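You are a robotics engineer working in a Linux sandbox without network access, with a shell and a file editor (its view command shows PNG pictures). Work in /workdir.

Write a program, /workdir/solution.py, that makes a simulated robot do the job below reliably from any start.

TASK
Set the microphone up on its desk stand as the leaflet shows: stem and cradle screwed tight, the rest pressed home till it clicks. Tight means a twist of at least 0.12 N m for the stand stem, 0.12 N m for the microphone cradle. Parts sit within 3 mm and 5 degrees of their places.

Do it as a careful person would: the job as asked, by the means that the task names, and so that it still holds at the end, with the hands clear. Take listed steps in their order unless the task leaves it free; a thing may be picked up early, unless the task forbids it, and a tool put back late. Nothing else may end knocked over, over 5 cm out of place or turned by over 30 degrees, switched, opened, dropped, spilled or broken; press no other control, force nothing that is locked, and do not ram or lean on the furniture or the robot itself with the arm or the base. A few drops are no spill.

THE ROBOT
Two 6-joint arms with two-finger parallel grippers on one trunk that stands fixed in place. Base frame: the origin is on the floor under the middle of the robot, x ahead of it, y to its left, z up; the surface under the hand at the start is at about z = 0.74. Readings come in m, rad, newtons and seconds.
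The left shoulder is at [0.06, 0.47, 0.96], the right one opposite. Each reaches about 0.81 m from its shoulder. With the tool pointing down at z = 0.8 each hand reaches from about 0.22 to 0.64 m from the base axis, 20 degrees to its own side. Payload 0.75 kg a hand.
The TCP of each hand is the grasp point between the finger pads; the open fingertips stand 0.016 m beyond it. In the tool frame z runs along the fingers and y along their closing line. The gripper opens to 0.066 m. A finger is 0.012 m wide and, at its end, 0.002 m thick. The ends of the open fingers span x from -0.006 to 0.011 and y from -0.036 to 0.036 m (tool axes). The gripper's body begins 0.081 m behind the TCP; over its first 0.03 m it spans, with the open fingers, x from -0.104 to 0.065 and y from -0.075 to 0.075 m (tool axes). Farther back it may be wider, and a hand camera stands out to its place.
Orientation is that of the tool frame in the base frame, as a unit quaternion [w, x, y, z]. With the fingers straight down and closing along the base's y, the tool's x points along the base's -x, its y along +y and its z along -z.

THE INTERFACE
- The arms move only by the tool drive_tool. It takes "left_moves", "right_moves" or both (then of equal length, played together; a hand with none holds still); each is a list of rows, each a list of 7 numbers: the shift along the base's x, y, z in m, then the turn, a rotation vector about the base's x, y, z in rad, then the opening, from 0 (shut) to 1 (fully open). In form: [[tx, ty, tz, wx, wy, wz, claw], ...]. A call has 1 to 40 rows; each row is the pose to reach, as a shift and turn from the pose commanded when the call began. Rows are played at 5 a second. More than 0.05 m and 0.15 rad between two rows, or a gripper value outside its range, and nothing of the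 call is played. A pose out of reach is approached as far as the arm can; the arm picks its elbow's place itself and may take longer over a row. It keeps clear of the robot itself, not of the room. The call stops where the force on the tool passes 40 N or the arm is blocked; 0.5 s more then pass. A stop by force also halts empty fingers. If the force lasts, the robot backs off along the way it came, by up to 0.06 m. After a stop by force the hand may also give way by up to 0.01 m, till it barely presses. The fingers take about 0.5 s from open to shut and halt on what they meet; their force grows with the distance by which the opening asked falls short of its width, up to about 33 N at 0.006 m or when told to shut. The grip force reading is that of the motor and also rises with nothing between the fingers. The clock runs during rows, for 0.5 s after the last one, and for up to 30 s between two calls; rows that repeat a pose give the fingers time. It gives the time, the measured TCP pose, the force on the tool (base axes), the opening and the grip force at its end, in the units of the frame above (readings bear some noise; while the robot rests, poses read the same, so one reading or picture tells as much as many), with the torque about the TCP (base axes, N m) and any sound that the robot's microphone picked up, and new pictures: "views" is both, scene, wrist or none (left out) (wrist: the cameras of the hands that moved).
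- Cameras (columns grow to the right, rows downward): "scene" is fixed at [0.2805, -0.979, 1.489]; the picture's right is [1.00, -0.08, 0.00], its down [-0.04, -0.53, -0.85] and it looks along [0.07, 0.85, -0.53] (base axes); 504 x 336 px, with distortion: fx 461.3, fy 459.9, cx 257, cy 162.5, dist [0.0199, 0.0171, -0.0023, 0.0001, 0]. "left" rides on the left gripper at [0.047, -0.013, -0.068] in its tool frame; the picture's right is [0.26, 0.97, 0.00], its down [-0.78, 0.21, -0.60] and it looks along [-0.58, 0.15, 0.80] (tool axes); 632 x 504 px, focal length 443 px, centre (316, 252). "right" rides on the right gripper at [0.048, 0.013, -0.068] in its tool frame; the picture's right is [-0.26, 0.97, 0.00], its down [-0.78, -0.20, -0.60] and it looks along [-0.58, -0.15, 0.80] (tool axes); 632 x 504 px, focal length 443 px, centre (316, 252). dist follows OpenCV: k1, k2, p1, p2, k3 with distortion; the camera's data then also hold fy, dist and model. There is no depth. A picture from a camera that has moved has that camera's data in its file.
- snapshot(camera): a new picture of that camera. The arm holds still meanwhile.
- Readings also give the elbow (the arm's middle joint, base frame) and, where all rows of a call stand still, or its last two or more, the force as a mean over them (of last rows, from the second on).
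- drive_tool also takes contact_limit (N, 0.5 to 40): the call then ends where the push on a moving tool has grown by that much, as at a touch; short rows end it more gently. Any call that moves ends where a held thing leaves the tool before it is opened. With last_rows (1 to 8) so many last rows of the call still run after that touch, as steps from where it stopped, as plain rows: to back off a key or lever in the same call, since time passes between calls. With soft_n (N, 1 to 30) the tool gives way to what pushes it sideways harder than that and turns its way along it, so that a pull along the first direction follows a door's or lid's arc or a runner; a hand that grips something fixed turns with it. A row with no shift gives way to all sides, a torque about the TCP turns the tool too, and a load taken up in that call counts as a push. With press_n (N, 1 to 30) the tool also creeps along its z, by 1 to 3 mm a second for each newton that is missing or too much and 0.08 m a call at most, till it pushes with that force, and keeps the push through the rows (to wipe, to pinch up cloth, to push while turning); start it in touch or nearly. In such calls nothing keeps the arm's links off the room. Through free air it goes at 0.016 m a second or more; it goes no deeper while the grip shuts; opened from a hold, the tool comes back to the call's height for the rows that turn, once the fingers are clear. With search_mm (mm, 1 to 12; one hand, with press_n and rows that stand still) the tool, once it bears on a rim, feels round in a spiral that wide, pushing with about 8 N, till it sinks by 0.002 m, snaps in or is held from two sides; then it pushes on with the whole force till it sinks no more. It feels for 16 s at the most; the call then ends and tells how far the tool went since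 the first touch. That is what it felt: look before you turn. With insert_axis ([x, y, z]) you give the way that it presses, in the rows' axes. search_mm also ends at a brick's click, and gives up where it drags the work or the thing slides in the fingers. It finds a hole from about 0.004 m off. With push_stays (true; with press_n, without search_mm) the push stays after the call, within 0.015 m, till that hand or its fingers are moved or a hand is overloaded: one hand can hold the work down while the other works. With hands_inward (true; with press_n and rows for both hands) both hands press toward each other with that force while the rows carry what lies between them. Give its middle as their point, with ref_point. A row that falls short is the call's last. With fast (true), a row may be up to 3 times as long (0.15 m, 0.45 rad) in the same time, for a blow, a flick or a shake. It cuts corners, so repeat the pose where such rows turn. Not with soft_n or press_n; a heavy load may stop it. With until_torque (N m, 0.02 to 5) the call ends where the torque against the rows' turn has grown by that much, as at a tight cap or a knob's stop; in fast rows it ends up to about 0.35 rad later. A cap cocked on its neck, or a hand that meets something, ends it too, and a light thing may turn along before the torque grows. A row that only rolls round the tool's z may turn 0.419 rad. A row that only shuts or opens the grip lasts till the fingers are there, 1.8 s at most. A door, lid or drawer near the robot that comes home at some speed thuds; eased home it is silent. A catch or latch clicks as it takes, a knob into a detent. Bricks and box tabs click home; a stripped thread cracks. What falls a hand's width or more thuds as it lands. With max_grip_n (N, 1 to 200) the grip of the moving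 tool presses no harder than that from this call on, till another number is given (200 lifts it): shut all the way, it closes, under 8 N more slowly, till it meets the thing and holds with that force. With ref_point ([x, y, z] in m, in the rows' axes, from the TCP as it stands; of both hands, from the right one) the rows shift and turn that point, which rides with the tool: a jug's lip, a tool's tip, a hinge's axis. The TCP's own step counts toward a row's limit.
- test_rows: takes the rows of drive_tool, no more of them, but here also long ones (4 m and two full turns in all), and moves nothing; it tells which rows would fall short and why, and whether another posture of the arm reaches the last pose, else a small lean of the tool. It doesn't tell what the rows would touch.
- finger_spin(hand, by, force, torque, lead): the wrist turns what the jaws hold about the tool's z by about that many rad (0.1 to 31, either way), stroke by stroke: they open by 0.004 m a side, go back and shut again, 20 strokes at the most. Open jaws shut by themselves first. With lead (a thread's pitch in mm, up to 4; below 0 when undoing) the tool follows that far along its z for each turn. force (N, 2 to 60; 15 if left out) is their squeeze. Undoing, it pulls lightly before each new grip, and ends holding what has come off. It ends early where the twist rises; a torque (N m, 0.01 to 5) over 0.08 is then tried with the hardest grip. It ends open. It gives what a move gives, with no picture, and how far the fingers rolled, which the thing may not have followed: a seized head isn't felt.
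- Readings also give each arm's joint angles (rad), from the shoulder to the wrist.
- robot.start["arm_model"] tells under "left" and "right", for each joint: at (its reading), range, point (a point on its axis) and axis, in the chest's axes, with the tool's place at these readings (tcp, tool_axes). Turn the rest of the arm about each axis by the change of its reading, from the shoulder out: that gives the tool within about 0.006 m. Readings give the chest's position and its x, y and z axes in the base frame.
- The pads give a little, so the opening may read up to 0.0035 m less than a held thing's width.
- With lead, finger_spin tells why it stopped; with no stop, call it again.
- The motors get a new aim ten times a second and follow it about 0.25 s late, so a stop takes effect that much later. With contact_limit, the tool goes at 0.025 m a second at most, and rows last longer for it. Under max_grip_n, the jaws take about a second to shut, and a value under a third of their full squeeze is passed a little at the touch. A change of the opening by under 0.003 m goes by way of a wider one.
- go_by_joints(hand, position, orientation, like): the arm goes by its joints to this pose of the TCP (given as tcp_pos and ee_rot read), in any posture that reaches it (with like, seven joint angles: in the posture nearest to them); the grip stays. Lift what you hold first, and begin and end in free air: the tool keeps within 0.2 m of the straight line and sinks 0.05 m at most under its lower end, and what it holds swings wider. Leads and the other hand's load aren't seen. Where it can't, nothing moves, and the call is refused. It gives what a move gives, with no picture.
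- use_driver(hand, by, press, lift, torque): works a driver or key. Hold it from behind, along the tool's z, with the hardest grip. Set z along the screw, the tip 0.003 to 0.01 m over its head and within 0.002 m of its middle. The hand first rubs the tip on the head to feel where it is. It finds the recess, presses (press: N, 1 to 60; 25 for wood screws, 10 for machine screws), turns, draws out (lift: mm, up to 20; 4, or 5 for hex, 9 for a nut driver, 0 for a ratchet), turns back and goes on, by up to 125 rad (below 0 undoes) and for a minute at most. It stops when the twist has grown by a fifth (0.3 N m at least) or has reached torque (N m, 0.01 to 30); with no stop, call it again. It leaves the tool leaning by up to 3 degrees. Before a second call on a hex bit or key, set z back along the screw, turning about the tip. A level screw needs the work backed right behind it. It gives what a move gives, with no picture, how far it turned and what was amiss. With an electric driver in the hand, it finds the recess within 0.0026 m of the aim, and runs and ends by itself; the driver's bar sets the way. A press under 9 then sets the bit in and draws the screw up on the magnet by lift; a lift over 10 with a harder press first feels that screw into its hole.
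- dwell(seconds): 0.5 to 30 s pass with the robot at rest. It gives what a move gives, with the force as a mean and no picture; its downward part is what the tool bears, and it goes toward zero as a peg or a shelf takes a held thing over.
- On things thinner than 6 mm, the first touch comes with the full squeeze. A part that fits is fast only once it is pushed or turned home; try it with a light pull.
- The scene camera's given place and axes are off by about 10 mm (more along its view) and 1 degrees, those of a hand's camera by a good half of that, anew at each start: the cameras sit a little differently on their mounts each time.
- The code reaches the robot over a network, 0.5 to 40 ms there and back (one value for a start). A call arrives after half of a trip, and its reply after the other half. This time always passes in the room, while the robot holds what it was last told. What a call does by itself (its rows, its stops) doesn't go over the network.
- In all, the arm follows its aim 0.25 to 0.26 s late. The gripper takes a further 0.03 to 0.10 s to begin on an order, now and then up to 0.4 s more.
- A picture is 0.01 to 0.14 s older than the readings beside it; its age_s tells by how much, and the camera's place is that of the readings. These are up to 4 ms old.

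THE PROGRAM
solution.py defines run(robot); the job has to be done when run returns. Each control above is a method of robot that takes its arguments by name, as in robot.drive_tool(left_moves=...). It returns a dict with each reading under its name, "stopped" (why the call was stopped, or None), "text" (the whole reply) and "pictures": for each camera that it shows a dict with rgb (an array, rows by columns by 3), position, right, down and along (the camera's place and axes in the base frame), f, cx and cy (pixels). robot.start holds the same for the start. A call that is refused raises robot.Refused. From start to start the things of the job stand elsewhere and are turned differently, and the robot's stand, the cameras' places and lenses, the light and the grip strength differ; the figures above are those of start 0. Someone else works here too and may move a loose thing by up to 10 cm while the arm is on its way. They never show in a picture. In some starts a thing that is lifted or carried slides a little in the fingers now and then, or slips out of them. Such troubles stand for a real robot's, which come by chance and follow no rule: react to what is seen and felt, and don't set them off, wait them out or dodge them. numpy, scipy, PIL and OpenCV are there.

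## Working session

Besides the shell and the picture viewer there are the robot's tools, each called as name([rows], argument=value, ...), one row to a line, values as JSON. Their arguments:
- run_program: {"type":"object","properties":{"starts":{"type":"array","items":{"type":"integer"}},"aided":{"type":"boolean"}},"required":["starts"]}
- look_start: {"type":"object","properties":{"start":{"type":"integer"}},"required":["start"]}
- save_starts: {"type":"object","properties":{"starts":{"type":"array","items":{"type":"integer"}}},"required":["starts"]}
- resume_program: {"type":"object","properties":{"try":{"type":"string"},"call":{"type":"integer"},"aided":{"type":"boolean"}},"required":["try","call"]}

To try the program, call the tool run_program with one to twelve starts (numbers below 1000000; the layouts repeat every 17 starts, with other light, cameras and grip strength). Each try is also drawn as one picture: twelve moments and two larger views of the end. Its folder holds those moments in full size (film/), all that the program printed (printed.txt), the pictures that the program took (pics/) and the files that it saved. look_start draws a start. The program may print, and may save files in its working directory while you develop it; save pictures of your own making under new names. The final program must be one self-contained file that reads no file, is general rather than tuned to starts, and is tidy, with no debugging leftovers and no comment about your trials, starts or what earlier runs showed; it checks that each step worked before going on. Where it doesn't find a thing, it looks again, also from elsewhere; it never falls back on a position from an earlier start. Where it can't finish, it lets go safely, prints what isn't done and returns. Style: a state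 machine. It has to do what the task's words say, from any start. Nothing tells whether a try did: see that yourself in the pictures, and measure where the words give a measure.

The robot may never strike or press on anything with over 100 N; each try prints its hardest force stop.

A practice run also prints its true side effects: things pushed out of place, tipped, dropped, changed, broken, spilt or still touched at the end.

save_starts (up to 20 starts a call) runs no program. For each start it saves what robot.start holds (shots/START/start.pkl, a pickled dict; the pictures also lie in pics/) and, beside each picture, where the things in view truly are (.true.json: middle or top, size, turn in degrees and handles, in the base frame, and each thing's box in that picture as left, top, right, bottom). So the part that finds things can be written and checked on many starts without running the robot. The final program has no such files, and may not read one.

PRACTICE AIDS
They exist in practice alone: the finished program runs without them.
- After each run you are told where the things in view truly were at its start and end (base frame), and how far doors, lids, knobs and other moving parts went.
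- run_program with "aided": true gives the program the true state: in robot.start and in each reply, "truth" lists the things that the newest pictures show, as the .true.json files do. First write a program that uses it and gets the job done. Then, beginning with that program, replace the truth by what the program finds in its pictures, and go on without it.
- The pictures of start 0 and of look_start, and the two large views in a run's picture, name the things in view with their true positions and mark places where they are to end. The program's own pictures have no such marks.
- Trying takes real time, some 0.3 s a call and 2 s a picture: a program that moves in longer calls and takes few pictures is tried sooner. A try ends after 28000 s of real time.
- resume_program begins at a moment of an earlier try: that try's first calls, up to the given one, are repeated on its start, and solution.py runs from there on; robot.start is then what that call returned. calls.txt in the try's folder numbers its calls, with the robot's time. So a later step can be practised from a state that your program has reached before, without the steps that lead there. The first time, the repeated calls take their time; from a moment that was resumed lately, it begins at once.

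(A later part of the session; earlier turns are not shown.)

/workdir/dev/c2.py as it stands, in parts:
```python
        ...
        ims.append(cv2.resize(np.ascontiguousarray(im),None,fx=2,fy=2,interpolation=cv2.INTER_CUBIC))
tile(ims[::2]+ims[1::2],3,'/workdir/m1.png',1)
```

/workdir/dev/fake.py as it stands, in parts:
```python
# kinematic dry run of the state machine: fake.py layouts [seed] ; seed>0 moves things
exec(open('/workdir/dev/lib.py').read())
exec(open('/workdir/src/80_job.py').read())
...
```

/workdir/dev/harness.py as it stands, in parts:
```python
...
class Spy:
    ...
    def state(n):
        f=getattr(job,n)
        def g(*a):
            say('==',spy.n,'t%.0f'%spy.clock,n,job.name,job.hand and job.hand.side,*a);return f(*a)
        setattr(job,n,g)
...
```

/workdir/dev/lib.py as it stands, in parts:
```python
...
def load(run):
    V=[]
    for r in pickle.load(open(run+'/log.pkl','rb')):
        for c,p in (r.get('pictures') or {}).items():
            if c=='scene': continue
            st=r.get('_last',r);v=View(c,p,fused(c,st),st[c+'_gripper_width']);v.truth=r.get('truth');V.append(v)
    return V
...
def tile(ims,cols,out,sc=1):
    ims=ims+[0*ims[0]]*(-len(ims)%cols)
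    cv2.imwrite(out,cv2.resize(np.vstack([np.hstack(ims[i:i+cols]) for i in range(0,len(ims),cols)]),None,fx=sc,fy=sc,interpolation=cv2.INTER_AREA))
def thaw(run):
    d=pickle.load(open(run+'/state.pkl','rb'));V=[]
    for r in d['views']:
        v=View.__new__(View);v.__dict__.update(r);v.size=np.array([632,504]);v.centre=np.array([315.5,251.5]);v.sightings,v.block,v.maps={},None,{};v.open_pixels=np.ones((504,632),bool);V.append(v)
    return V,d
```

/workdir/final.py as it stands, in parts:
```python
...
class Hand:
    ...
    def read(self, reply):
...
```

run_program(starts=[17,18,19,20])

```text
start 17: the program ran to its end; ended at 682 s after 410 calls; force stops 0; side effects: none; picture: runs/037_start17/film.png
truly, at the start (base frame, m): stand stem middle [0.481, 0.239, 0.78], turned -10.0 degrees; microphone cradle middle [0.312, -0.148, 0.763], turned 145.0 degrees; microphone body middle [0.344, -0.064, 0.799], turned 163.0 degrees; mesh grille middle [0.54, 0.063, 0.766], turned -33.0 degrees; pop shield middle [0.413, 0.164, 0.869], turned -58.0 degrees; stand base middle [0.44, 0.022, 0.758], turned -90.0 degrees; shield holder middle [0.413, 0.164, 0.752], turned -58.0 degrees; new valve middle [0.45, 0.32, 0.791], turned -90.0 degrees; cassette album middle [0.435, -0.335, 0.774], turned -22.0 degrees; valve holder middle [0.45, 0.32, 0.751], turned -90.0 degrees; valve guard middle [0.456, 0.495, 0.859], turned -90.0 degrees; milky valve middle [0.456, 0.469, 0.828], turned -90.0 degrees; preamp gain knob middle [0.413, 0.431, 0.764], turned to -140.0 degrees (shut -140.0, open 140.0); valve middle [0.456, 0.521, 0.828], turned -90.0 degrees
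truly, at the end (base frame, m): stand stem middle [0.436, 0.035, 0.801], turned 117.0 degrees; microphone cradle middle [0.436, 0.035, 0.854], turned -174.0 degrees; microphone body middle [0.436, 0.035, 0.91], turned 159.0 degrees; mesh grille middle [0.436, 0.035, 0.962], turned 17.0 degrees; pop shield middle [0.436, -0.025, 0.882], turned -90.0 degrees; thumb nut middle [0.456, 0.427, 0.892], turned -90.0 degrees; thumb nut middle [0.456, 0.563, 0.892], turned -90.0 degrees; valve guard middle [0.456, 0.495, 0.859], turned -90.0 degrees; milky valve middle [0.456, 0.469, 0.828], turned -90.0 degrees; brown mailer left outer wall middle [0.265, -0.454, 0.741], turned to -0.0 degrees (shut 90.0, open 0.0); preamp gain knob middle [0.413, 0.431, 0.764], turned to -140.0 degrees (shut -140.0, open 140.0); brown mailer left back ear middle [0.358, -0.47, 0.741], turned to 0.0 degrees (shut 90.0, open 0.0); brown mailer middle [0.265, -0.58, 0.741], turned -90.0 degrees; new valve middle [0.45, 0.32, 0.791], turned -90.0 degrees; brown mailer back wall middle [0.359, -0.58, 0.741], turned to -0.0 degrees (shut 90.0, open 0.0); cassette album middle [0.435, -0.335, 0.774], turned -22.0 degrees
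truly, parts that move: preamp gain knob turns from -140 (shut) to 140 (open) degrees: -140 at the start, -140 to -140 on the way, -140 at the end; brown mailer left lid wing turns from 90 (shut) to 0 (open) degrees: 0 at the start, 0 to 0 on the way, 0 at the end; brown mailer left inner wall turns from 90 (shut) to 0 (open) degrees: 0 at the start, 0 to 0 on the way, 0 at the end; brown mailer left wall top turns from 90 (shut) to 0 (open) degrees: 0 at the start, 0 to 0 on the way, 0 at the end; brown mailer left outer wall turns from 90 (shut) to 0 (open) degrees: -0 at the start, -0 to -0 on the way, -0 at the end; brown mailer left back ear turns from 90 (shut) to 0 (open) degrees: 0 at the start, 0 to 0 on the way, 0 at the end; brown mailer left front ear turns from 90 (shut) to 0 (open) degrees: -0 at the start, -0 to -0 on the way, -0 at the end; brown mailer front wall turns from 90 (shut) to 0 (open) degrees: -0 at the start, -0 to -0 on the way, -0 at the end
The microphone is set up.
410 calls, cpu 32 ['done', 'done', 'done', 'done', 'done']

start 18: the program ran to its end; ended at 693 s after 435 calls; force stops 0; side effects: none; picture: runs/037_start18/film.png
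truly, at the start (base frame, m): stand stem middle [0.409, 0.164, 0.78], turned 84.0 degrees; microphone cradle middle [0.286, 0.028, 0.763], turned 50.0 degrees; microphone body middle [0.293, -0.108, 0.799], turned 72.0 degrees; mesh grille middle [0.528, 0.168, 0.766], turned 5.0 degrees; pop shield middle [0.578, 0.093, 0.869], turned -68.0 degrees; stand base middle [0.44, 0.022, 0.758], turned -90.0 degrees; thumb nut middle [0.456, 0.427, 0.892], turned -90.0 degrees; cassette album middle [0.435, -0.335, 0.774], turned -22.0 degrees; new valve middle [0.45, 0.32, 0.791], turned -90.0 degrees; brown mailer left inner wall middle [0.265, -0.373, 0.741], turned to 0.0 degrees (shut 90.0, open 0.0); valve guard middle [0.456, 0.495, 0.859], turned -90.0 degrees; valve holder middle [0.45, 0.32, 0.751], turned -90.0 degrees; milky valve middle [0.456, 0.469, 0.828], turned -90.0 degrees; shield holder middle [0.578, 0.093, 0.752], turned -68.0 degrees; preamp gain knob middle [0.413, 0.431, 0.764], turned to -140.0 degrees (shut -140.0, open 140.0); brown mailer left wall top middle [0.265, -0.413, 0.741], turned to 0.0 degrees (shut 90.0, open 0.0)
truly, at the end (base frame, m): stand stem middle [0.434, 0.038, 0.801], turned 103.0 degrees; mesh grille middle [0.434, 0.038, 0.962], turned 10.0 degrees; pop shield middle [0.439, -0.022, 0.882], turned -85.0 degrees; thumb nut middle [0.456, 0.427, 0.892], turned -90.0 degrees; valve guard middle [0.456, 0.495, 0.859], turned -90.0 degrees; brown mailer left outer wall middle [0.265, -0.454, 0.741], turned to -0.0 degrees (shut 90.0, open 0.0); brown mailer left wall top middle [0.265, -0.413, 0.741], turned to 0.0 degrees (shut 90.0, open 0.0); brown mailer left back ear middle [0.358, -0.47, 0.741], turned to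 0.0 degrees (shut 90.0, open 0.0); brown mailer left front ear middle [0.172, -0.47, 0.741], turned to -0.0 degrees (shut 90.0, open 0.0); brown mailer left inner wall middle [0.265, -0.373, 0.741], turned to 0.0 degrees (shut 90.0, open 0.0); brown mailer middle [0.265, -0.58, 0.741], turned -90.0 degrees; new valve middle [0.45, 0.32, 0.791], turned -90.0 degrees; brown mailer back wall middle [0.359, -0.58, 0.741], turned to -0.0 degrees (shut 90.0, open 0.0); brown mailer front wall middle [0.171, -0.58, 0.741], turned to -0.0 degrees (shut 90.0, open 0.0); cassette album middle [0.435, -0.335, 0.774], turned -22.0 degrees; brown mailer left lid wing middle [0.451, -0.475, 0.741], turned to 0.0 degrees (shut 90.0, open 0.0)
truly, parts that move: brown mailer left inner wall turns from 90 (shut) to 0 (open) degrees: 0 at the start, 0 to 0 on the way, 0 at the end; preamp gain knob turns from -140 (shut) to 140 (open) degrees: -140 at the start, -140 to -140 on the way, -140 at the end; brown mailer left wall top turns from 90 (shut) to 0 (open) degrees: 0 at the start, 0 to 0 on the way, 0 at the end; brown mailer left lid wing turns from 90 (shut) to 0 (open) degrees: 0 at the start, 0 to 0 on the way, 0 at the end; brown mailer left back ear turns from 90 (shut) to 0 (open) degrees: 0 at the start, 0 to 0 on the way, 0 at the end; brown mailer lid turns from 90 (shut) to 0 (open) degrees: -0 at the start, -0 to -0 on the way, -0 at the end; brown mailer tuck flap turns from 90 (shut) to 0 (open) degrees: -0 at the start, -0 to -0 on the way, -0 at the end; brown mailer back wall turns from 90 (shut) to 0 (open) degrees: -0 at the start, -0 to -0 on the way, -0 at the end
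The microphone is set up.
435 calls, cpu 32 ['done', 'done', 'done', 'done', 'done']

start 19: the program ran to its end; ended at 990 s after 485 calls; force stops 0; side effects: none; picture: runs/037_start19/film.png
truly, at the start (base frame, m): stand stem middle [0.596, 0.161, 0.78], turned 35.0 degrees; microphone cradle middle [0.308, 0.058, 0.763], turned 142.0 degrees; microphone body middle [0.382, 0.07, 0.799], turned 178.0 degrees; mesh grille middle [0.361, -0.081, 0.766], turned -131.0 degrees; pop shield middle [0.439, 0.202, 0.869], turned -48.0 degrees; stand base middle [0.49, 0.072, 0.758], turned -90.0 degrees; shield holder middle [0.439, 0.202, 0.752], turned -48.0 degrees; cassette album middle [0.485, -0.285, 0.774], turned -22.0 degrees; new valve middle [0.5, 0.37, 0.791], turned -90.0 degrees; brown mailer left inner wall middle [0.315, -0.323, 0.741], turned to 0.0 degrees (shut 90.0, open 0.0); thumb nut middle [0.506, 0.477, 0.892], turned -90.0 degrees; brown mailer left wall top middle [0.315, -0.363, 0.741], turned to 0.0 degrees (shut 90.0, open 0.0); valve holder middle [0.5, 0.37, 0.751], turned -90.0 degrees
truly, at the end (base frame, m): stand stem middle [0.485, 0.085, 0.801], turned 51.0 degrees; microphone cradle middle [0.293, 0.11, 0.762], turned -149.0 degrees; microphone body middle [0.382, 0.07, 0.799], turned 178.0 degrees; mesh grille middle [0.361, -0.081, 0.766], turned -131.0 degrees; pop shield middle [0.439, 0.202, 0.869], turned -48.0 degrees; brown mailer front wall middle [0.222, -0.53, 0.741], turned to -0.0 degrees (shut 90.0, open 0.0); brown mailer middle [0.315, -0.53, 0.741], turned -90.0 degrees; brown mailer left outer wall middle [0.315, -0.404, 0.741], turned to -0.0 degrees (shut 90.0, open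 0.0); brown mailer left wall top middle [0.315, -0.363, 0.741], turned to 0.0 degrees (shut 90.0, open 0.0); shield holder middle [0.439, 0.202, 0.752], turned -48.0 degrees; brown mailer left back ear middle [0.408, -0.42, 0.741], turned to 0.0 degrees (shut 90.0, open 0.0); brown mailer left inner wall middle [0.315, -0.323, 0.741], turned to 0.0 degrees (shut 90.0, open 0.0); brown mailer back wall middle [0.409, -0.53, 0.741], turned to -0.0 degrees (shut 90.0, open 0.0); brown mailer right front ear middle [0.223, -0.64, 0.741], turned to -0.0 degrees (shut 90.0, open 0.0); brown mailer right outer wall middle [0.315, -0.656, 0.741], turned to -0.0 degrees (shut 90.0, open 0.0); new valve middle [0.5, 0.37, 0.791], turned -90.0 degrees
truly, parts that move: brown mailer left inner wall turns from 90 (shut) to 0 (open) degrees: 0 at the start, 0 to 0 on the way, 0 at the end; brown mailer left wall top turns from 90 (shut) to 0 (open) degrees: 0 at the start, 0 to 0 on the way, 0 at the end; brown mailer left lid wing turns from 90 (shut) to 0 (open) degrees: 0 at the start, 0 to 0 on the way, 0 at the end; brown mailer left back ear turns from 90 (shut) to 0 (open) degrees: 0 at the start, 0 to 0 on the way, 0 at the end; brown mailer lid turns from 90 (shut) to 0 (open) degrees: -0 at the start, -0 to -0 on the way, -0 at the end; brown mailer back wall turns from 90 (shut) to 0 (open) degrees: -0 at the start, -0 to -0 on the way, -0 at the end; brown mailer tuck flap turns from 90 (shut) to 0 (open) degrees: -0 at the start, -0 to -0 on the way, -0 at the end; brown mailer left outer wall turns from 90 (shut) to 0 (open) degrees: -0 at the start, -0 to -0 on the way, -0 at the end
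Trouble: the left hand was stopped: stopped in row 7 (left hand): the held thing left the tool; the commanded pose is now the measured one
Trouble: the cradle cannot be found
Trouble: the cradle cannot be found
Trouble: the cradle cannot be found
Trouble: the cradle cannot be found
Trouble: the cradle cannot be found
Trouble: the cradle cannot be found
Trouble: the cradle cannot be found
Trouble: the cradle cannot be found
Trouble: the cradle cannot be found
Trouble: the cradle cannot be found
Not done: the cradle is not put on; the body is not put on; the grille is not put on; the shield is not put on
485 calls, cpu 81 ['done', 'not put on', 'not put on', 'not put on', 'not put on']

start 20: the program ran to its end; ended at 754 s after 451 calls; force stops 0; side effects: none; picture: runs/037_start20/film.png
truly, at the start (base frame, m): stand stem middle [0.464, -0.267, 0.78], turned -80.0 degrees; microphone cradle middle [0.386, -0.007, 0.763], turned 41.0 degrees; microphone body middle [0.394, -0.177, 0.799], turned 175.0 degrees; mesh grille middle [0.548, 0.103, 0.766], turned -54.0 degrees; pop shield middle [0.598, 0.024, 0.869], turned -68.0 degrees; stand base middle [0.49, -0.078, 0.758], turned -90.0 degrees; new valve middle [0.5, 0.22, 0.791], turned -90.0 degrees; thumb nut middle [0.506, 0.327, 0.892], turned -90.0 degrees; cassette album middle [0.485, -0.435, 0.774], turned -22.0 degrees; valve holder middle [0.5, 0.22, 0.751], turned -90.0 degrees; brown mailer left inner wall middle [0.315, -0.473, 0.741], turned to 0.0 degrees (shut 90.0, open 0.0)
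truly, at the end (base frame, m): mesh grille middle [0.469, -0.084, 0.962], turned -107.0 degrees; pop shield middle [0.471, -0.144, 0.882], turned -86.0 degrees; thumb nut middle [0.506, 0.327, 0.892], turned -90.0 degrees; brown mailer left inner wall middle [0.315, -0.473, 0.741], turned to 0.0 degrees (shut 90.0, open 0.0); brown mailer left wall top middle [0.315, -0.513, 0.741], turned to 0.0 degrees (shut 90.0, open 0.0); brown mailer left outer wall middle [0.315, -0.554, 0.741], turned to -0.0 degrees (shut 90.0, open 0.0); cassette album middle [0.485, -0.435, 0.774], turned -22.0 degrees; brown mailer left back ear middle [0.408, -0.57, 0.741], turned to 0.0 degrees (shut 90.0, open 0.0); brown mailer middle [0.315, -0.68, 0.741], turned -90.0 degrees; brown mailer front wall middle [0.221, -0.68, 0.741], turned to -0.0 degrees (shut 90.0, open 0.0); brown mailer back wall middle [0.409, -0.68, 0.741], turned to -0.0 degrees (shut 90.0, open 0.0); brown mailer left lid wing middle [0.501, -0.575, 0.741], turned to 0.0 degrees (shut 90.0, open 0.0)
truly, parts that move: brown mailer left inner wall turns from 90 (shut) to 0 (open) degrees: 0 at the start, 0 to 0 on the way, 0 at the end; brown mailer left lid wing turns from 90 (shut) to 0 (open) degrees: 0 at the start, 0 to 0 on the way, 0 at the end; brown mailer left back ear turns from 90 (shut) to 0 (open) degrees: 0 at the start, 0 to 0 on the way, 0 at the end; brown mailer left wall top turns from 90 (shut) to 0 (open) degrees: 0 at the start, 0 to 0 on the way, 0 at the end; brown mailer left outer wall turns from 90 (shut) to 0 (open) degrees: -0 at the start, -0 to -0 on the way, -0 at the end; brown mailer lid turns from 90 (shut) to 0 (open) degrees: -0 at the start, -0 to -0 on the way, -0 at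 the end; brown mailer back wall turns from 90 (shut) to 0 (open) degrees: -0 at the start, -0 to -0 on the way, -0 at the end; brown mailer tuck flap turns from 90 (shut) to 0 (open) degrees: -0 at the start, -0 to -0 on the way, -0 at the end
Trouble: the cradle is not where it was
The microphone is set up.
451 calls, cpu 33 ['done', 'done', 'done', 'done', 'done']
```

```bash
cd /workdir; for s in 17 18 20; do echo "--- $s"; grep -v "roll 2\.\|grip w0.0[24]\|shows\|F0.2" runs/037_start$s/log.txt | awk '/== .* screw/{s=1} /== .* (check|recover)/{s=0} !(s&&/  v[0-9]/)' | cut -c1-160; done
```

```text
--- 17
== 0 t0 survey None None
== 32 t61 pick stem None
  v18 c35 l stem q0.52/185 d[-0.1 -0.2  0.2][0. 0. 0.]
  v19 c38 l stem q0.48/181 d[-0.  -0.2  0.3][-0.1  0.   0. ]
     grip w0.0170
  v20 c41 l stem q0.49/161 d[-0.5  0.1  0. ][-0.2  0.1  0. ]
== 41 t87 enter stem left
  v21 c44 l base q0.65/52 d[-0.8  0.4  0.4][0.1 0.  0. ]
  v22 c46 l stem q0.51/161 d[ 0.1 -0.  -0.2][ 0.  -0.1  0. ] base q0.67/79 d[ 0.2 -0.3  0.2][-0.1 -0.1  0. ] off[ 0.4  0.5 25.2] l0.5
  v23 c53 l stem q0.50/161 d[-0.  0. -0.][0. 0. 0.] base q0.69/56 d[-0.3 -0.2 -0.1][0.  0.  0.2] off[ 0.7  1.2 14.2] l0.0
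  v24 c58 l stem q0.51/161 d[ 0.  0. -0.][0. 0. 0.] base q0.76/48 d[-0.1 -0.  -0. ][0. 0. 0.] off[-0.   0.3 13.8] l0.2
     follow F2.2 Fz 13.1 off[-0.  -0.   4.9]
  v25 c63 l stem q0.47/161 d[-0.   0.2  0.1][0.2 0.2 0. ] base q0.73/44 d[-0.2  0.2 -0.2][0.  0.  0.1] off[ 0.3 -0.4  5.1] l0.2
== 63 t115 start_thread stem left
     follow F4 Fz 7.0 off[-0.3 -0.2  4.8]
== 67 t121 screw stem left
  ! 148 stopped in row 15 (left hand): the torque grew by the amount asked; the commanded pose is now the measured one None
     roll 0.04 q6 -0.08 tw 0.119 Fz 5.3
     roll 0.04 q6 -0.04 tw 0.190 Fz 6.3
     roll 0.04 q6 -0.00 tw 0.173 Fz 7.5
     roll 0.04 q6 0.03 tw 0.220 Fz 6.3
     roll 0.04 q6 0.07 tw 0.259 Fz 6.3
     roll 0.04 q6 0.11 tw 0.269 Fz 5.6
     roll 0.04 q6 0.14 tw 0.356 Fz 8.7
== 159 t287 check stem left
  v36 c164 l base q0.78/183 d[ 0.1 -0.2 -0.5][0.  0.  0.3] stem q0.57/134 d[-0.1  0.  -0.2][0.  0.1 0. ] off[-0.1  0.3 -0.3] l0.1
== 164 t297 pick cradle left
  v38 c168 r cradle q0.55/207 d[0.3 0.6 0.6][0. 0. 0.]
  v39 c171 r cradle q0.48/201 d[-0.2 -0.3 -0.3][0. 0. 0.]
  v40 c174 r cradle q0.45/191 d[ 0.8 -0.1 -0. ][ 0.1 -0.1  0. ]
== 174 t315 enter cradle right
  v41 c176 r base q0.53/175 d[ 0.6 -0.6 -0.3][0.2 0.1 0. ]
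  v42 c178 r cradle q0.44/190 d[-0. -0. -0.][0. 0. 0.] base q0.51/104 d[ 0.4 -0.2  0.3][-0.1  0.1  0. ] off[-0.2  0.7 24.4] l0.2
  v43 c182 r cradle q0.44/190 d[-0. -0.  0.][0. 0. 0.] base q0.47/103 d[-0.2  0.3 -0.1][-0.2 -0.1  0. ] off[ 0.1 -0.5 14.2] l0.4
     follow F2.2 Fz 12.6 off[0.1 0.1 5.5]
  v44 c186 r cradle q0.43/191 d[-0.1 -0.  -0. ][0.  0.1 0. ] base q0.47/105 d[ 0.2 -0.3  0.1][0.5 0.3 0. ] off[-0.6  1.2  5.3] l0.6
== 186 t328 start_thread cradle right
     follow F4 Fz 7.7 off[-0.4  0.6  5.4]
== 190 t334 screw cradle right
  ! 267 stopped in row 12 (left hand): the torque grew by the amount asked; the commanded pose is now the measured one None
     roll 0.04 q6 -0.33 tw 0.142 Fz 2.6
     roll 0.04 q6 -0.29 tw 0.161 Fz 5.4
     roll 0.04 q6 -0.25 tw 0.201 Fz 4.5
     roll 0.04 q6 -0.21 tw 0.215 Fz 11.8
     roll 0.04 q6 -0.17 tw 0.244 Fz 3.7
     roll 0.04 q6 -0.13 tw 0.215 Fz 5.5
     roll 0.04 q6 -0.09 tw 0.226 Fz 9.4
     roll 0.04 q6 -0.05 tw 0.204 Fz 3.6
== 279 t493 check cradle right
  v55 c284 l base q0.55/336 d[-1.2 -0.1 -0.4][0.  0.  2.1] cradle q0.52/215 d[-0.1  1.3 -0.9][0. 0. 0.] off[-0.1  0.  -0.2] l0.1
== 284 t500 pick body right
  v57 c287 l body q0.57/210 d[0.2 0.6 0.1][0. 0. 0.]
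  v58 c290 l body q0.50/185 d[-0.1  0.2  0.1][-0.1 -0.1  0. ]
  v59 c294 l body q0.46/178 d[-0.  -0.   0.1][-0.3 -0.3  0. ]
== 294 t512 enter body left
  v60 c296 l base q0.54/192 d[-0.9 -0.4  0.4][-0.1 -0.1  0. ]
  v61 c298 l body q0.48/178 d[-0.1  0.1 -0.1][0.1 0.1 0. ] base None off[-0.9 -0.6 41.4] l0.5
  v62 c301 l body q0.47/178 d[ 0.  0. -0.][0. 0. 0.] base None off[-0.2 -0.3 29. ] l0.2
  v63 c306 l body q0.46/178 d[-0.  0.  0.][0. 0. 0.] base None off[ 0.5 -0.1 16.9] l0.3
== 306 t524 press body left
  ! 314 None snap
     follow F2.2 Fz 8.2 off[ 0.4  0.1 -0.9]
== 318 t538 check body left
  v64 c323 l base q0.53/508 d[ 1.  -0.3 -0.1][0. 0. 0.] body q0.57/154 d[-0.4 -0.7  0.2][0.1 0.  0. ] off[-0.4 -0.1 -0.5] l0.1
== 323 t546 pick grille left
  v66 c327 l grille q0.62/122 d[ 0.3  0.  -0.3][0. 0. 0.]
  v67 c330 l grille q0.44/120 d[-0.1  0.2  0. ][0.1 0.  0. ]
     grip w0.0355
  v68 c333 l grille q0.46/117 d[ 0.3 -0.2  0. ][-0.1  0.6  0. ]
== 333 t561 enter grille left
  v69 c336 l base q0.52/82 d[-0.9 -1.2 -0. ][0.  0.1 0. ]
  v70 c338 l grille q0.48/116 d[-0.   0.2 -0. ][ 0.  -0.1  0. ] base None off[ 0.3 -0.5 50.4] l0.1
  v71 c340 l grille q0.47/116 d[-0.   0.1  0. ][0. 0. 0.] base None off[ 0.  -0.1 38.7] l0.1
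  v72 c346 l grille q0.47/117 d[ 0.  -0.1 -0.1][0.1 0.1 0. ] base None off[-0.1 -0.4 19.1] l0.3
== 346 t579 press grille left
  ! 353 None snap
== 357 t592 check grille left
  v73 c362 l base q0.52/584 d[0.5 0.9 0.2][0.1 0.  0.1] grille q0.55/115 d[ 0.1 -1.   0.2][0. 0. 0.] off[ 0.1  0.1 -0.8] l0.1
== 362 t599 pick shield left
  v75 c366 l shield q0.62/105 d[ 0.5  0.6 -0.1][0.  0.1 1. ]
  v76 c369 l shield q0.49/75 d[-1.5 -0.3 -0.4][ 0.1  0.  -0.5]
     grip w0.0053
  v77 c373 l shield q0.59/38 d[-0.8 -0.6 -1.3][ 0.2 -0.4 -0.1]
== 373 t615 enter shield left
== 373 t615 hand_over shield left
  v78 c375 l shield q0.55/38 d[-1.4 -0.5 -2.5][ 0.3 -0.6 -0.4]
  v79 c379 r shield q0.48/160 d[4.3 1.5 4.4][ 0.2  0.8 -1.2]
  v80 c382 r shield q0.38/108 d[ 0.7 -0.4  1.3][-0.3 -0.6 -0.2]
     grip w0.0050
  v81 c386 r shield q0.51/56 d[ 1.   0.7 -1. ][0.  0.1 0.6]
== 386 t636 enter shield right
  v82 c390 r base q0.49/280 d[-0.6 -0.1 -0.2][-0.3  0.   0.4]
  v83 c392 r shield q0.50/56 d[ 0.1 -0.1  0.2][0.  0.  0.2] base q0.38/172 d[ 0.7 -0.7 -0.1][0. 0. 0.] off[-0.4  0.7 30.3] l0.2
  v84 c394 r shield q0.51/55 d[-0.1 -0.   0. ][0.  0.  0.1] base q0.40/166 d[ 0.5 -0.  -0.1][0.1 0.  0. ] off[-0.4  0.3 17.6] l0.2
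  v85 c398 r shield q0.52/54 d[-0.8  0.6 -0. ][0.6 0.7 0. ] base q0.39/136 d[ 0.4 -0.4 -0.1][-0.1  0.   0. ] off[-1.2  0.6  3.1] l0.7
== 398 t659 press shield right
  ! 400 None snap
== 404 t667 check shield right
  v86 c409 r base q0.51/556 d[-0.8  1.5  0.5][ 0.2  0.  -0.5] shield q0.66/162 d[-0.9 -0.4  0.8][0.1 0.  0. ] off[-0.2 -1.3  0.7] l0.0
== 409 t677 finish None right
--- 18
== 0 t0 survey None None
== 34 t65 pick stem None
  v18 c37 l stem q0.40/184 d[-0.1 -0.2  0.4][0.1 0.1 0. ]
  v19 c40 l stem q0.35/182 d[-0.1  0.2  0.2][-0.1 -0.1  0. ]
     grip w0.0169
  v20 c44 l stem q0.43/163 d[-0.1 -0.5  0.6][-0.4 -0.2  0. ]
== 44 t92 enter stem left
  v21 c46 l base q0.72/61 d[-0.  -0.2  0.4][0.1 0.  0. ]
  v22 c48 l stem q0.47/163 d[ 0.   0.  -0.1][0.1 0.  0. ] base q0.66/91 d[ 0.1 -0.2 -0. ][-0.1 -0.1  0. ] off[ 2.1  0.1 26.3] l0.2
  v23 c50 l stem q0.46/163 d[-0.  -0.  -0.1][0. 0. 0.] base q0.71/52 d[-0.1 -0.4 -0.1][0.1 0.  0.2] off[-0.3  0.2 12.1] l0.2
     follow F2.2 Fz 11.1 off[-0.2  0.8  5.3]
  v24 c55 l stem q0.46/164 d[-0.1 -0.  -0. ][-0.1  0.2  0. ] base q0.74/48 d[-0.1  0.1  0. ][0.  0.  0.3] off[-0.1  0.5  5.2] l0.2
== 55 t104 start_thread stem left
     follow F4 Fz 6.3 off[-0.7  1.3  5. ]
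== 59 t111 screw stem left
  ! 138 stopped in row 14 (left hand): the torque grew by the amount asked; the commanded pose is now the measured one None
     roll 0.04 q6 -0.16 tw 0.077 Fz 4.4
     roll 0.04 q6 -0.12 tw 0.118 Fz 8.3
     roll 0.04 q6 -0.07 tw 0.076 Fz 7.2
     roll 0.04 q6 -0.04 tw 0.117 Fz 8.0
     roll 0.04 q6 0.00 tw 0.166 Fz 6.5
     roll 0.04 q6 0.04 tw 0.240 Fz 8.2
     roll 0.04 q6 0.08 tw 0.191 Fz 5.8
     roll 0.04 q6 0.11 tw 0.255 Fz 6.6
     roll 0.04 q6 0.15 tw 0.296 Fz 6.7
     roll 0.04 q6 0.18 tw 0.294 Fz 7.9
== 152 t274 check stem left
  v35 c157 l base q0.66/186 d[-1.8 -1.  -0.6][ 0.   0.  -0.3] stem q0.57/186 d[-0.4  0.  -1.2][ 0.1 -0.3  0. ] off[ 0.2  0.3 -1.3] l0.2
== 157 t283 pick cradle left
  v37 c160 l cradle q0.52/207 d[-0.4 -0.1  0.6][0. 0. 0.]
  v38 c163 l cradle q0.44/201 d[-0.2  0.  -0.1][-0.1  0.   0. ]
  v39 c168 l cradle q0.38/196 d[ 0.1 -0.5  0.4][-0.3 -0.1  0. ]
== 168 t297 enter cradle left
  v40 c170 l base q0.57/177 d[-0.4 -0.6  0.1][0.2 0.  0.4]
  v41 c172 l cradle q0.38/196 d[ 0. -0. -0.][-0.1 -0.1  0. ] base q0.60/135 d[ 0.1 -0.1  0.3][-0.1 -0.1 -0.3] off[-0.1  0.1 24. ] l0.4
  v42 c178 l cradle q0.38/196 d[-0.1  0.1  0. ][0.  0.1 0. ] base q0.55/127 d[ 0.2  0.2 -0.2][-0.1  0.2 -0.2] off[-0.5 -0.5 16.3] l0.1
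     follow F2.2 Fz 7.8 off[-0.8  0.2  6.3]
     follow F2.2 Fz 10.4 off[-0.5  0.4  6.1]
  v43 c185 l cradle q0.39/196 d[ 0.1 -0.1 -0. ][-0.1 -0.2  0. ] base q0.53/126 d[-0.5 -0.5  0.1][ 0.3 -0.5  0.4] off[0.8 1.5 5.9] l0.3
== 185 t314 start_thread cradle left
     follow F4 Fz 4.1 off[-1.7  1.4  5.9]
== 189 t320 screw cradle left
  ! 267 stopped in row 13 (left hand): the torque grew by the amount asked; the commanded pose is now the measured one None
     roll 0.04 q6 0.62 tw 0.160 Fz 6.1
     roll 0.04 q6 0.66 tw 0.152 Fz 3.5
     roll 0.04 q6 0.70 tw 0.150 Fz 4.0
     roll 0.04 q6 0.73 tw 0.170 Fz 7.4
     roll 0.04 q6 0.78 tw 0.149 Fz 7.4
     roll 0.04 q6 0.82 tw 0.207 Fz 7.9
     roll 0.04 q6 0.86 tw 0.197 Fz 10.3
     roll 0.04 q6 0.89 tw 0.221 Fz 8.1
     roll 0.04 q6 0.94 tw 0.247 Fz 6.5
     roll 0.04 q6 0.98 tw 0.248 Fz 4.5
     roll 0.04 q6 1.01 tw 0.222 Fz 2.3
     roll 0.04 q6 1.05 tw 0.253 Fz 3.8
     roll 0.04 q6 1.09 tw 0.202 Fz 2.6
== 284 t482 check cradle left
  v54 c289 l base q0.63/245 d[-0.7 -1.7 -0.3][0. 0. 0.] cradle q0.46/203 d[-1.9  0.5 -0.2][ 0.  -0.1  0. ] off[-0.3  0.   0.2] l0.1
== 289 t488 pick body left
  v56 c292 l body q0.58/205 d[-0.   0.3  0. ][0. 0. 0.]
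  v57 c295 l body q0.51/174 d[-0.2  0.3  0.3][-0.1 -0.1  0. ]
  v58 c298 l body q0.44/164 d[ 1.3 -0.7  0.1][-0.3 -0.7  0. ]
== 298 t500 enter body left
  v59 c300 l base q0.54/178 d[-0.1 -0.3  0.5][0.  0.1 0.3]
  v60 c302 l body q0.44/164 d[-0.1  0.1 -0.1][0.1 0.  0. ] base None off[ 0.   0.9 42.1] l0.2
  v61 c304 l body q0.45/164 d[-0.  0. -0.][0. 0. 0.] base None off[-0.5  0.3 30.5] l0.0
     follow F2.2 Fz 1.7 off[-2.5 -0.9 17.2]
  v62 c309 l body q0.44/167 d[-0.1 -2.1  0.1][-2.   0.1  0. ] base None off[-0.6  0.1 17.2] l1.8
== 309 t512 press body left
  ! 316 None snap
== 320 t524 check body left
  v63 c325 l base q0.53/499 d[-0.   0.5 -0.4][ 0.   0.  -0.4] body q0.58/113 d[0.1 0.3 0.4][0.  0.1 0. ] off[-0.2 -0.5 -0. ] l0.1
== 325 t532 pick grille left
  v65 c328 l grille q0.47/122 d[-0.3 -0.2 -0.2][0. 0. 0.]
  v66 c331 l grille q0.52/118 d[-0.4 -0.1  0. ][0. 0. 0.]
     grip w0.0353
  v67 c334 l grille q0.46/114 d[ 1.4 -0.4  0.1][-0.1 -0.1  0. ]
== 334 t544 enter grille left
  v68 c336 l base q0.51/82 d[-0.3 -0.8  0.1][0. 0. 0.]
  v69 c338 l grille q0.51/113 d[ 0.1 -0.4 -3.3][-3.  -1.4  0. ] base None off[ 1.1 -1.2 47.8] l3.7
  v70 c343 l grille q0.50/114 d[ 0. -0. -0.][-0.1  0.1  0. ] base None off[-0.   0.6 39.2] l0.0
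  v71 c349 l grille q0.51/114 d[-0.  0.  0.][0. 0. 0.] base None off[-0.6 -1.3 20.5] l0.2
== 349 t562 press grille left
  ! 355 None snap
== 359 t574 check grille left
  v72 c364 l base q0.55/582 d[ 0.4  0.6 -0.1][0.  0.  0.2] grille q0.54/124 d[ 0.5 -0.7  0.5][0. 0. 0.] off[ 0.2  0.1 -0.8] l0.1
== 364 t584 pick shield left
  v74 c368 l shield q0.57/111 d[ 0.3  0.5 -0.3][0.  0.1 0. ]
  v75 c371 l shield q0.45/82 d[0.3 0.5 0.1][ 0.  -0.1  0.4]
     grip w0.0054
  v76 c374 l shield q0.58/39 d[ 2.   1.  -5.3][-0.2  0.7  1. ]
== 374 t598 enter shield left
== 374 t598 hand_over shield left
  v77 c377 l shield q0.63/40 d[-0.1  0.   0.1][ 0.1  0.  -0.3]
  v78 c381 r shield q0.44/149 d[-6.  -1.4  6.2][ 0.7 -0.2 -2.2]
  v79 c384 r shield q0.38/91 d[ 0.6 -0.   0.8][ 0.  -0.4 -2.2]
     grip w0.0052
  v80 c389 r shield q0.51/35 d[-0.7  0.6 -0.9][-0.2 -0.1  0.2]
== 389 t626 enter shield right
  v81 c394 r base q0.40/297 d[ 0.6 -1.1  0.5][-0.2  0.   0. ]
  v82 c396 r shield q0.48/36 d[ 1.6 -1.1  1.3][ 0.2  0.4 -1.8] base q0.40/139 d[ 0.9  0.2 -0.3][-0.1 -0.1  0. ] off[-3.7  0.9 31.7] l0.6
  v83 c405 r shield q0.48/35 d[-0.4  0.3  0.1][ 0.1 -0.1  0.8] base q0.37/107 d[-0.1 -0.  -0.1][0.  0.1 0. ] off[-0.3 -1.3 17.3] l0.3
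  v84 c413 r shield q0.45/37 d[-2.9  1.8 -0.9][ 0.  -0.3 -5.9] base q0.40/120 d[0.2 0.2 0. ][0.1 0.  0. ] off[ 1.8 -1.6 17.1] l0.5
  v85 c418 r shield q0.55/36 d[ 0.  -0.3 -0.1][-0.2  0.2 -0.4] base q0.44/95 d[-0.4 -0.3 -0.1][-0.1  0.   0. ] off[ 0.9  1.2 18.2] l0.5
  v86 c422 r shield q0.56/35 d[0.  0.2 0.1][ 0.1 -0.1  0.3] base q0.34/74 d[0.2 0.2 0.2][0.1 0.  0. ] off[ 0.6 -0.7  4.1] l0.3
== 422 t669 press shield right
  ! 424 None snap
== 428 t677 check shield right
  v87 c434 r base q0.50/600 d[-0.6  0.5 -0.3][ 0.1  0.1 -0.2] shield q0.63/140 d[ 0.4 -0.5 -0.3][0. 0. 0.] off[ 0.2  0.2 -0.7] l0.0
== 434 t689 finish None right
--- 20
== 0 t0 survey None None
== 32 t64 draw_base_near stem None
  v18 c36 r base q0.47/114 d[ 0.1 -0.3  0.4][0.1 0.1 0.3]
  v19 c39 r base q0.50/91 d[ 0.1 -0.2  0.2][0.  0.  0.1]
  v20 c50 r base q0.52/115 d[0.  0.6 0.3][0.1 0.1 0. ]
== 50 t102 pick stem None
  v21 c53 r stem q0.50/184 d[-0.2  0.1  0.2][-0.1  0.   0. ]
  v22 c56 r stem q0.38/183 d[-0.1 -0.   0.1][ 0.2 -0.1  0. ]
     grip w0.0171
  v23 c59 r stem q0.42/173 d[ 0.5 -1.  -0.3][-0.1 -0.1  0. ]
== 59 t114 enter stem right
  v24 c61 r base q0.62/47 d[-0.3  0.8 -0.1][-0.1 -0.1  0. ]
  v25 c63 r stem q0.45/173 d[-0. -0. -0.][0. 0. 0.] base q0.81/44 d[ 0.1 -0.7  0.1][0.  0.1 0. ] off[ 0.4  0.7 24. ] l0.0
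  v26 c66 r stem q0.44/173 d[-0.  0. -0.][0.  0.1 0. ] base None off[ 0.1 -0.1 12.5] l0.1
     follow F2.2 Fz 11.4 off[-0.   0.3  3.9]
  v27 c72 r stem q0.44/174 d[-0.5 -0.7  0.9][0.  0.1 0. ] base None off[ 0.6 -0.3  4.8] l0.1
== 72 t128 start_thread stem right
     follow F4 Fz 6.0 off[-0.1 -0.7  4.8]
== 76 t134 screw stem right
  ! 157 stopped in row 13 (right hand): the torque grew by the amount asked; the commanded pose is now the measured one None
     roll 0.04 q6 -0.29 tw 0.225 Fz 6.1
     roll 0.04 q6 -0.26 tw 0.190 Fz 5.4
     roll 0.04 q6 -0.22 tw 0.220 Fz 3.8
     roll 0.04 q6 -0.18 tw 0.221 Fz 5.8
     roll 0.04 q6 -0.14 tw 0.203 Fz 6.9
     roll 0.04 q6 -0.10 tw 0.231 Fz 6.5
     roll 0.04 q6 -0.07 tw 0.328 Fz 3.3
     roll 0.04 q6 -0.03 tw 0.406 Fz 5.8
== 169 t295 check stem right
  v38 c174 r base q0.63/192 d[ 3.3 -0.5 -0.3][0.  0.  0.8] stem q0.53/186 d[ 0.3 -2.2 -0.7][ 0.1 -0.2  0. ] off[-1.  -1.1 -0.2] l0.1
== 174 t304 pick cradle right
  v40 c177 r cradle None
== 177 t308 recover cradle right
== 181 t314 find cradle right
== 188 t327 pick cradle right
  v44 c193 l cradle q0.54/208 d[-1.7 -0.4 -0.2][0. 0. 0.]
  v45 c197 l cradle q0.48/128 d[-0.4  0.2  0. ][0. 0. 0.]
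  v46 c200 l cradle q0.34/118 d[-0.4 -1.1 -0.4][ 0.  -0.2  0. ]
== 200 t346 enter cradle left
  v47 c203 l base q0.45/69 d[-0.3 -1.9 -0. ][ 0.  -0.1  0. ]
  v48 c205 l cradle q0.36/118 d[-0.   0.  -0.1][0.  0.1 0. ] base None off[ 0.7  0.6 26.7] l0.2
  v49 c207 l cradle q0.35/118 d[ 0.   0.1 -0. ][0.1 0.  0. ] base None off[-0.6 -0.2 13.2] l0.4
     follow F2.2 Fz 10.3 off[-0.3  0.3  5.2]
  v50 c212 l cradle q0.36/118 d[-0.   0.1  0. ][0.1 0.1 0. ] base None off[-0.3  0.2  5.2] l0.1
== 212 t363 start_thread cradle left
     follow F4 Fz 6.3 off[-2.   0.4  4.7]
== 216 t369 screw cradle left
  ! 306 stopped in row 21 (right hand): the torque grew by the amount asked; the commanded pose is now the measured one None
     roll 0.04 q6 -0.83 tw 0.158 Fz 2.7
     roll 0.04 q6 -0.78 tw 0.219 Fz 5.1
     roll 0.04 q6 -0.74 tw 0.209 Fz 1.4
     roll 0.04 q6 -0.70 tw 0.246 Fz 3.4
     roll 0.04 q6 -0.67 tw 0.205 Fz 0.8
     roll 0.04 q6 -0.63 tw 0.228 Fz 3.2
     roll 0.04 q6 -0.59 tw 0.293 Fz 3.9
     roll 0.04 q6 -0.56 tw 0.451 Fz 5.0
== 318 t558 check cradle left
  v62 c323 r base q0.56/288 d[-0.3 -1.5 -0.4][ 0.1 -0.1  1.3] cradle q0.40/202 d[-1.5 -1.1 -0.3][ 0.  -0.2  0. ] off[ 0.2 -0.1  0.5] l0.1
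== 323 t567 pick body left
  v64 c326 r body q0.54/204 d[-0.5 -0.4  0.3][0.  0.1 0. ]
  v65 c329 r body q0.47/168 d[-0.1  0.3  0.2][ 0.2 -0.1  0. ]
  v66 c333 r body q0.41/162 d[ 0.5 -0.3 -0.2][0.  0.2 0. ]
== 333 t580 enter body right
  v67 c335 r base q0.49/200 d[-0.1 -0.5  0.5][-0.1  0.   0. ]
  v68 c337 r body q0.43/161 d[ 0.  -0.  -0.1][ 0.1 -0.1  0. ] base None off[ 0.3  2.4 41.2] l0.3
  v69 c341 r body q0.44/161 d[ 0.  0. -0.][0. 0. 0.] base None off[ 0.4  0.5 29.2] l0.1
     follow F2.2 Fz 2.2 off[ 0.3  0.2 18.5]
  v70 c347 r body q0.42/160 d[-0.1 -1.1  0.3][-0.7  0.   0. ] base None off[ 1.1 -0.3 14.5] l0.6
== 347 t597 press body right
  ! 352 None snap
== 356 t607 check body right
  v71 c361 r base q0.49/526 d[-0.6  0.2 -0.5][-0.1  0.  -0.1] body q0.49/190 d[ 0.3 -0.4  0.6][0.  0.2 0. ] off[ 1.  -0.4  0.2] l0.1
== 361 t614 pick grille right
  v73 c365 l grille q0.49/122 d[-1.2 -0.9 -0.4][0. 0. 0.]
  v74 c368 l grille q0.50/115 d[-0.7 -0.1  0.2][0. 0. 0.]
     grip w0.0357
  v75 c373 l grille q0.48/106 d[-0.3  0.5 -0.3][0.  0.2 0. ]
== 373 t633 enter grille left
  v76 c375 l base q0.52/114 d[-1.3 -1.2 -0.5][ 0.  -0.1  0. ]
  v77 c377 l grille q0.42/106 d[0.1 0.  0. ][0.1 0.  0. ] base None off[ 0.  -0.2 51.3] l0.3
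  v78 c379 l grille q0.41/107 d[-0. -0.  0.][-0.1  0.1  0. ] base None off[-0.2 -0.  36.9] l0.2
  v79 c384 l grille q0.41/106 d[ 0.  0. -0.][ 0.1 -0.1  0. ] base None off[ 0.1  0.2 18.8] l0.4
== 384 t647 press grille left
  ! 391 None snap
== 395 t660 check grille left
  v80 c400 l base q0.50/597 d[0.8 1.  0.4][0.  0.1 0.5] grille q0.53/114 d[1.  0.2 1.9][-0.1  0.   0. ] off[-0.3 -0.3  0. ] l0.1
== 400 t668 pick shield left
  v82 c403 l shield q0.60/101 d[ 0.   1.5 -0.4][-0.2  0.1  0.7]
  v83 c406 l shield q0.42/68 d[ 1.4  0.8 -0.2][ 0.1 -0.2  0.2]
     grip w0.0053
  v84 c412 l shield q0.54/27 d[ 0.5  0.7 -1.7][-0.3  0.  -0.5]
== 412 t683 enter shield left
== 412 t683 hand_over shield left
  v85 c414 l shield q0.55/27 d[ 0.8  0.7 -2.2][-0.2  0.2 -0.5]
  v86 c418 r shield q0.54/151 d[-2.7 -4.1  5.6][-0.4 -0.4  0. ]
  v87 c421 r shield q0.37/86 d[-0.8  0.5 -0.1][-0.4 -0.5 -2.3]
     grip w0.0057
  v88 c426 r shield q0.49/35 d[-0.6  0.2 -1.1][ 0.1 -0.3 -0.3]
== 426 t707 enter shield right
  v89 c431 r base q0.38/225 d[-1.  -1.   0.6][0.2 0.3 0.1]
  v90 c433 r shield q0.43/39 d[-0.3  0.   0.1][-0.1  0.   1.4] base q0.41/128 d[ 1.1 -0.5 -0.6][-0.3 -0.2  0. ] off[-0.1 -0.4 29.4] l0.6
  v91 c435 r shield q0.42/35 d[ 0.1 -0.2  0.1][ 0.1  0.1 -1.9] base q0.37/138 d[ 0.2 -0.2 -0.3][0. 0. 0.] off[-0.3  0.4 16.7] l0.3
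     follow F2.2 Fz 1.1 off[ 2.6 -1.3  3.6]
  v92 c439 r shield q0.51/35 d[1.  0.1 0. ][ 0.5  0.  -1. ] base q0.40/102 d[ 0.5 -0.2 -0.1][-0.1  0.   0. ] off[ 1.1 -1.3  3.8] l1.3
== 439 t734 press shield right
  ! 441 None snap
== 445 t741 check shield right
  v93 c450 r base q0.45/499 d[-1.4  1.1  0.4][ 0.2  0.1 -0.2] shield q0.46/93 d[ 0.9 -0.4  1.3][0.1 0.  0. ] off[ 0.5 -0.4 -0. ] l0.1
== 450 t750 finish None right
```

View /workdir/runs/037_start19/film.png

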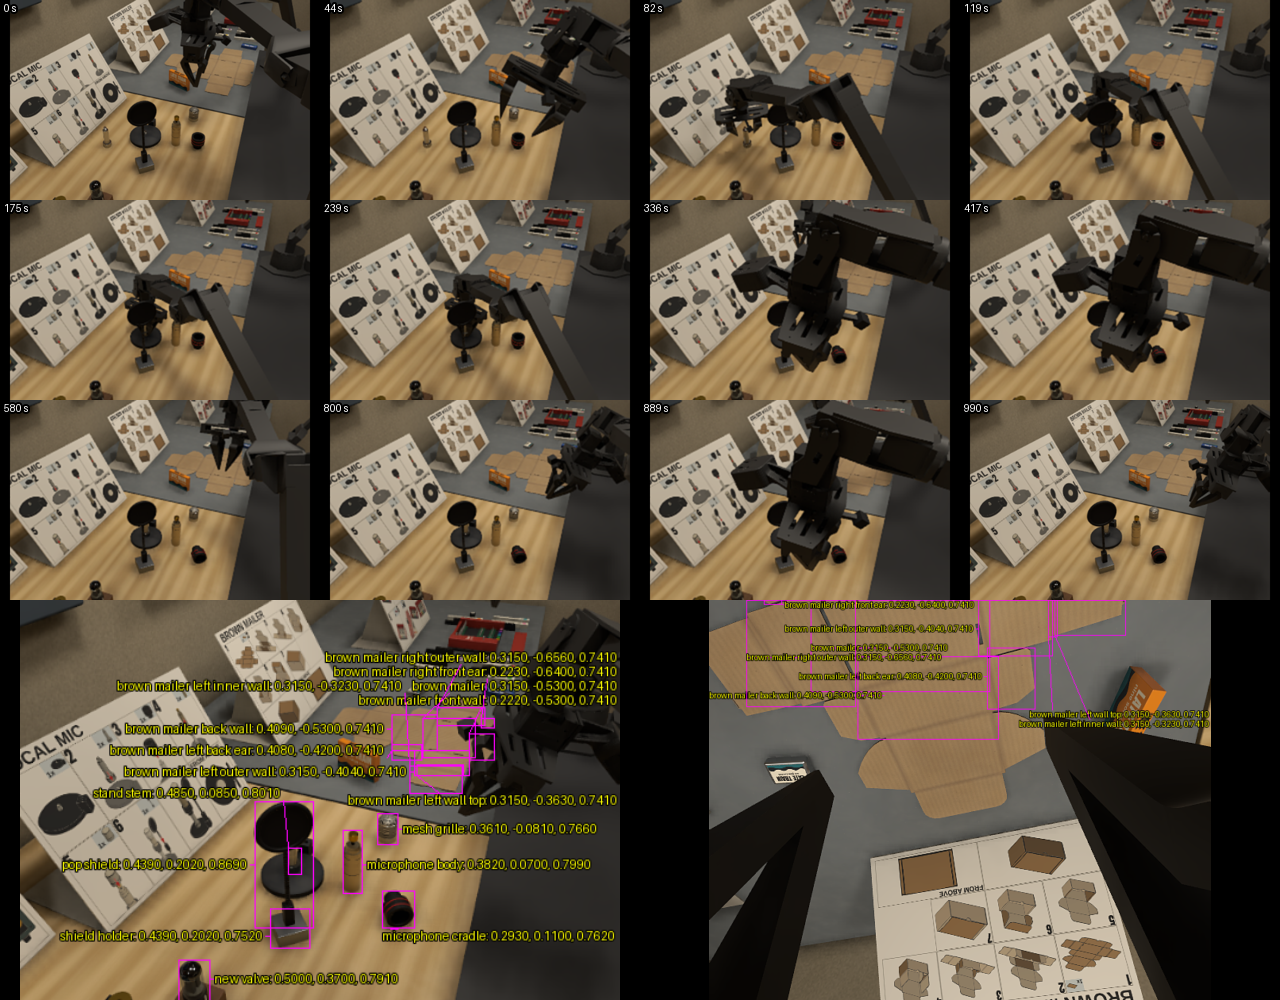

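```bash
cd /workdir && grep -n -A22 "pick cradle" runs/037_start19/log.txt | cut -c1-170 | head -40; sed -n 1,4p runs/037_start19/calls.txt | cut -c1-200; python - <<'E'
import pickle
d=pickle.load(open('/workdir/runs/037_start19/state.pkl','rb'))
for i,(n,k,r) in enumerate(d['log']):
    if r.get('stopped') and 'left the tool' in r['stopped']:
        for j in range(i-2,i+3):
            n,k,r=d['log'][j];print(j+1,n,{a:len(b) if isinstance(b,list) else b for a,b in k.items()},r.get('left_tcp_pos'),r.get('left_gripper_width'),r.get('heard'))
        print(d['log'][i][2]['text'][:600])
print(len(d['views']))
E
export OMP_NUM_THREADS=1; python - <<'E'
exec(open('/workdir/dev/lib.py').read())
V,d=thaw('/workdir/runs/037_start19')
ims=[]
for k in range(38,50):
    im=np.ascontiguousarray((255*(V[k].rgb[...,::-1]/255.)**.7).astype(np.uint8)[::-1,::-1]);cv2.putText(im,str(k),(5,25),0,.8,(0,255,255),2);ims.append(im)
tile(ims,4,'/workdir/m1.png',.7)
E
```

```text
69:== 150 t277 pick cradle left
70-  v37 c153 l cradle q0.49/206 d[0.4 0.2 0.3][0. 0. 0.]
71-  v38 c156 l cradle q0.45/199 d[-0.2  0.1  0.1][0. 0. 0.]
72-     grip w0.0420
73-  ! 158 stopped in row 7 (left hand): the held thing left the tool; the commanded pose is now the measured one None
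74-== 158 t290 recover cradle left
75-     grip w0.0000
76-== 163 t298 find cradle left
77-  shows cradle 3 0.08 [0.293 0.117 0.74 ]
78-  shows cradle 7 0.12 [0.294 0.114 0.74 ]
79-  shows cradle 12 0.09 [0.296 0.108 0.74 ]
80-== 194 t368 recover cradle left
81-== 198 t377 find cradle left
82-  shows cradle 3 0.09 [0.289 0.121 0.74 ]
83-  shows cradle 7 0.12 [0.29  0.118 0.74 ]
84-  shows cradle 12 0.11 [0.292 0.12  0.74 ]
85-== 226 t434 recover cradle left
86-== 230 t443 find cradle left
87-  shows cradle 3 0.08 [0.293 0.113 0.74 ]
88-  shows cradle 7 0.17 [0.295 0.111 0.74 ]
89-  shows cradle 12 0.1 [0.297 0.109 0.74 ]
90-== 258 t500 recover cradle left
91-== 262 t510 find cradle left
1 3.4 s drive_tool
2 4.3 s drive_tool
3 9.7 s drive_tool
4 9.7 s snapshot
156 snapshot {'camera': 'left'} None None None
157 drive_tool {'left_moves': 2} [0.3076, 0.0545, 0.7772] 0.042 None
158 drive_tool {'left_moves': 7} [0.3076, 0.0546, 0.8166] 0.0 None
159 drive_tool {'right_moves': 2} [0.3077, 0.0546, 0.8167] 0.0 None
160 drive_tool {'right_moves': 8} [0.3077, 0.0545, 0.8168] 0.0 None
clock: 290.3
left_tcp_pos: [0.3076, 0.0546, 0.8166]
left_ee_rot: [0.142, 0.359, 0.921, -0.052]
left_wrist_force: [-1.7, 4.1, -1.0]
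left_wrist_torque: [-0.17, -0.14, -0.04]
left_gripper_width: 0.0
left_finger_force: 25.3
left_joint angles: [1.075, 0.492, 0.0, 1.761, -0.18, 0.611, 0.463]
left_elbow: [0.1519, 0.299, 1.196]
right_tcp_pos: [0.2679, -0.4709, 1.1109]
right_ee_rot: [0.054, 0.002, 0.999, 0.002]
right_wrist_force: [0.3, 0.1, 0.5]
right_wrist_torque: [-0.03, -0.03, 0.01]
right_gripper_width: 0.066
right_finger_force: 0.1
right_joint angles: [-0.007, -0.553, 0.0, 1.913, 0.003, 1.674, -0.0
159
```

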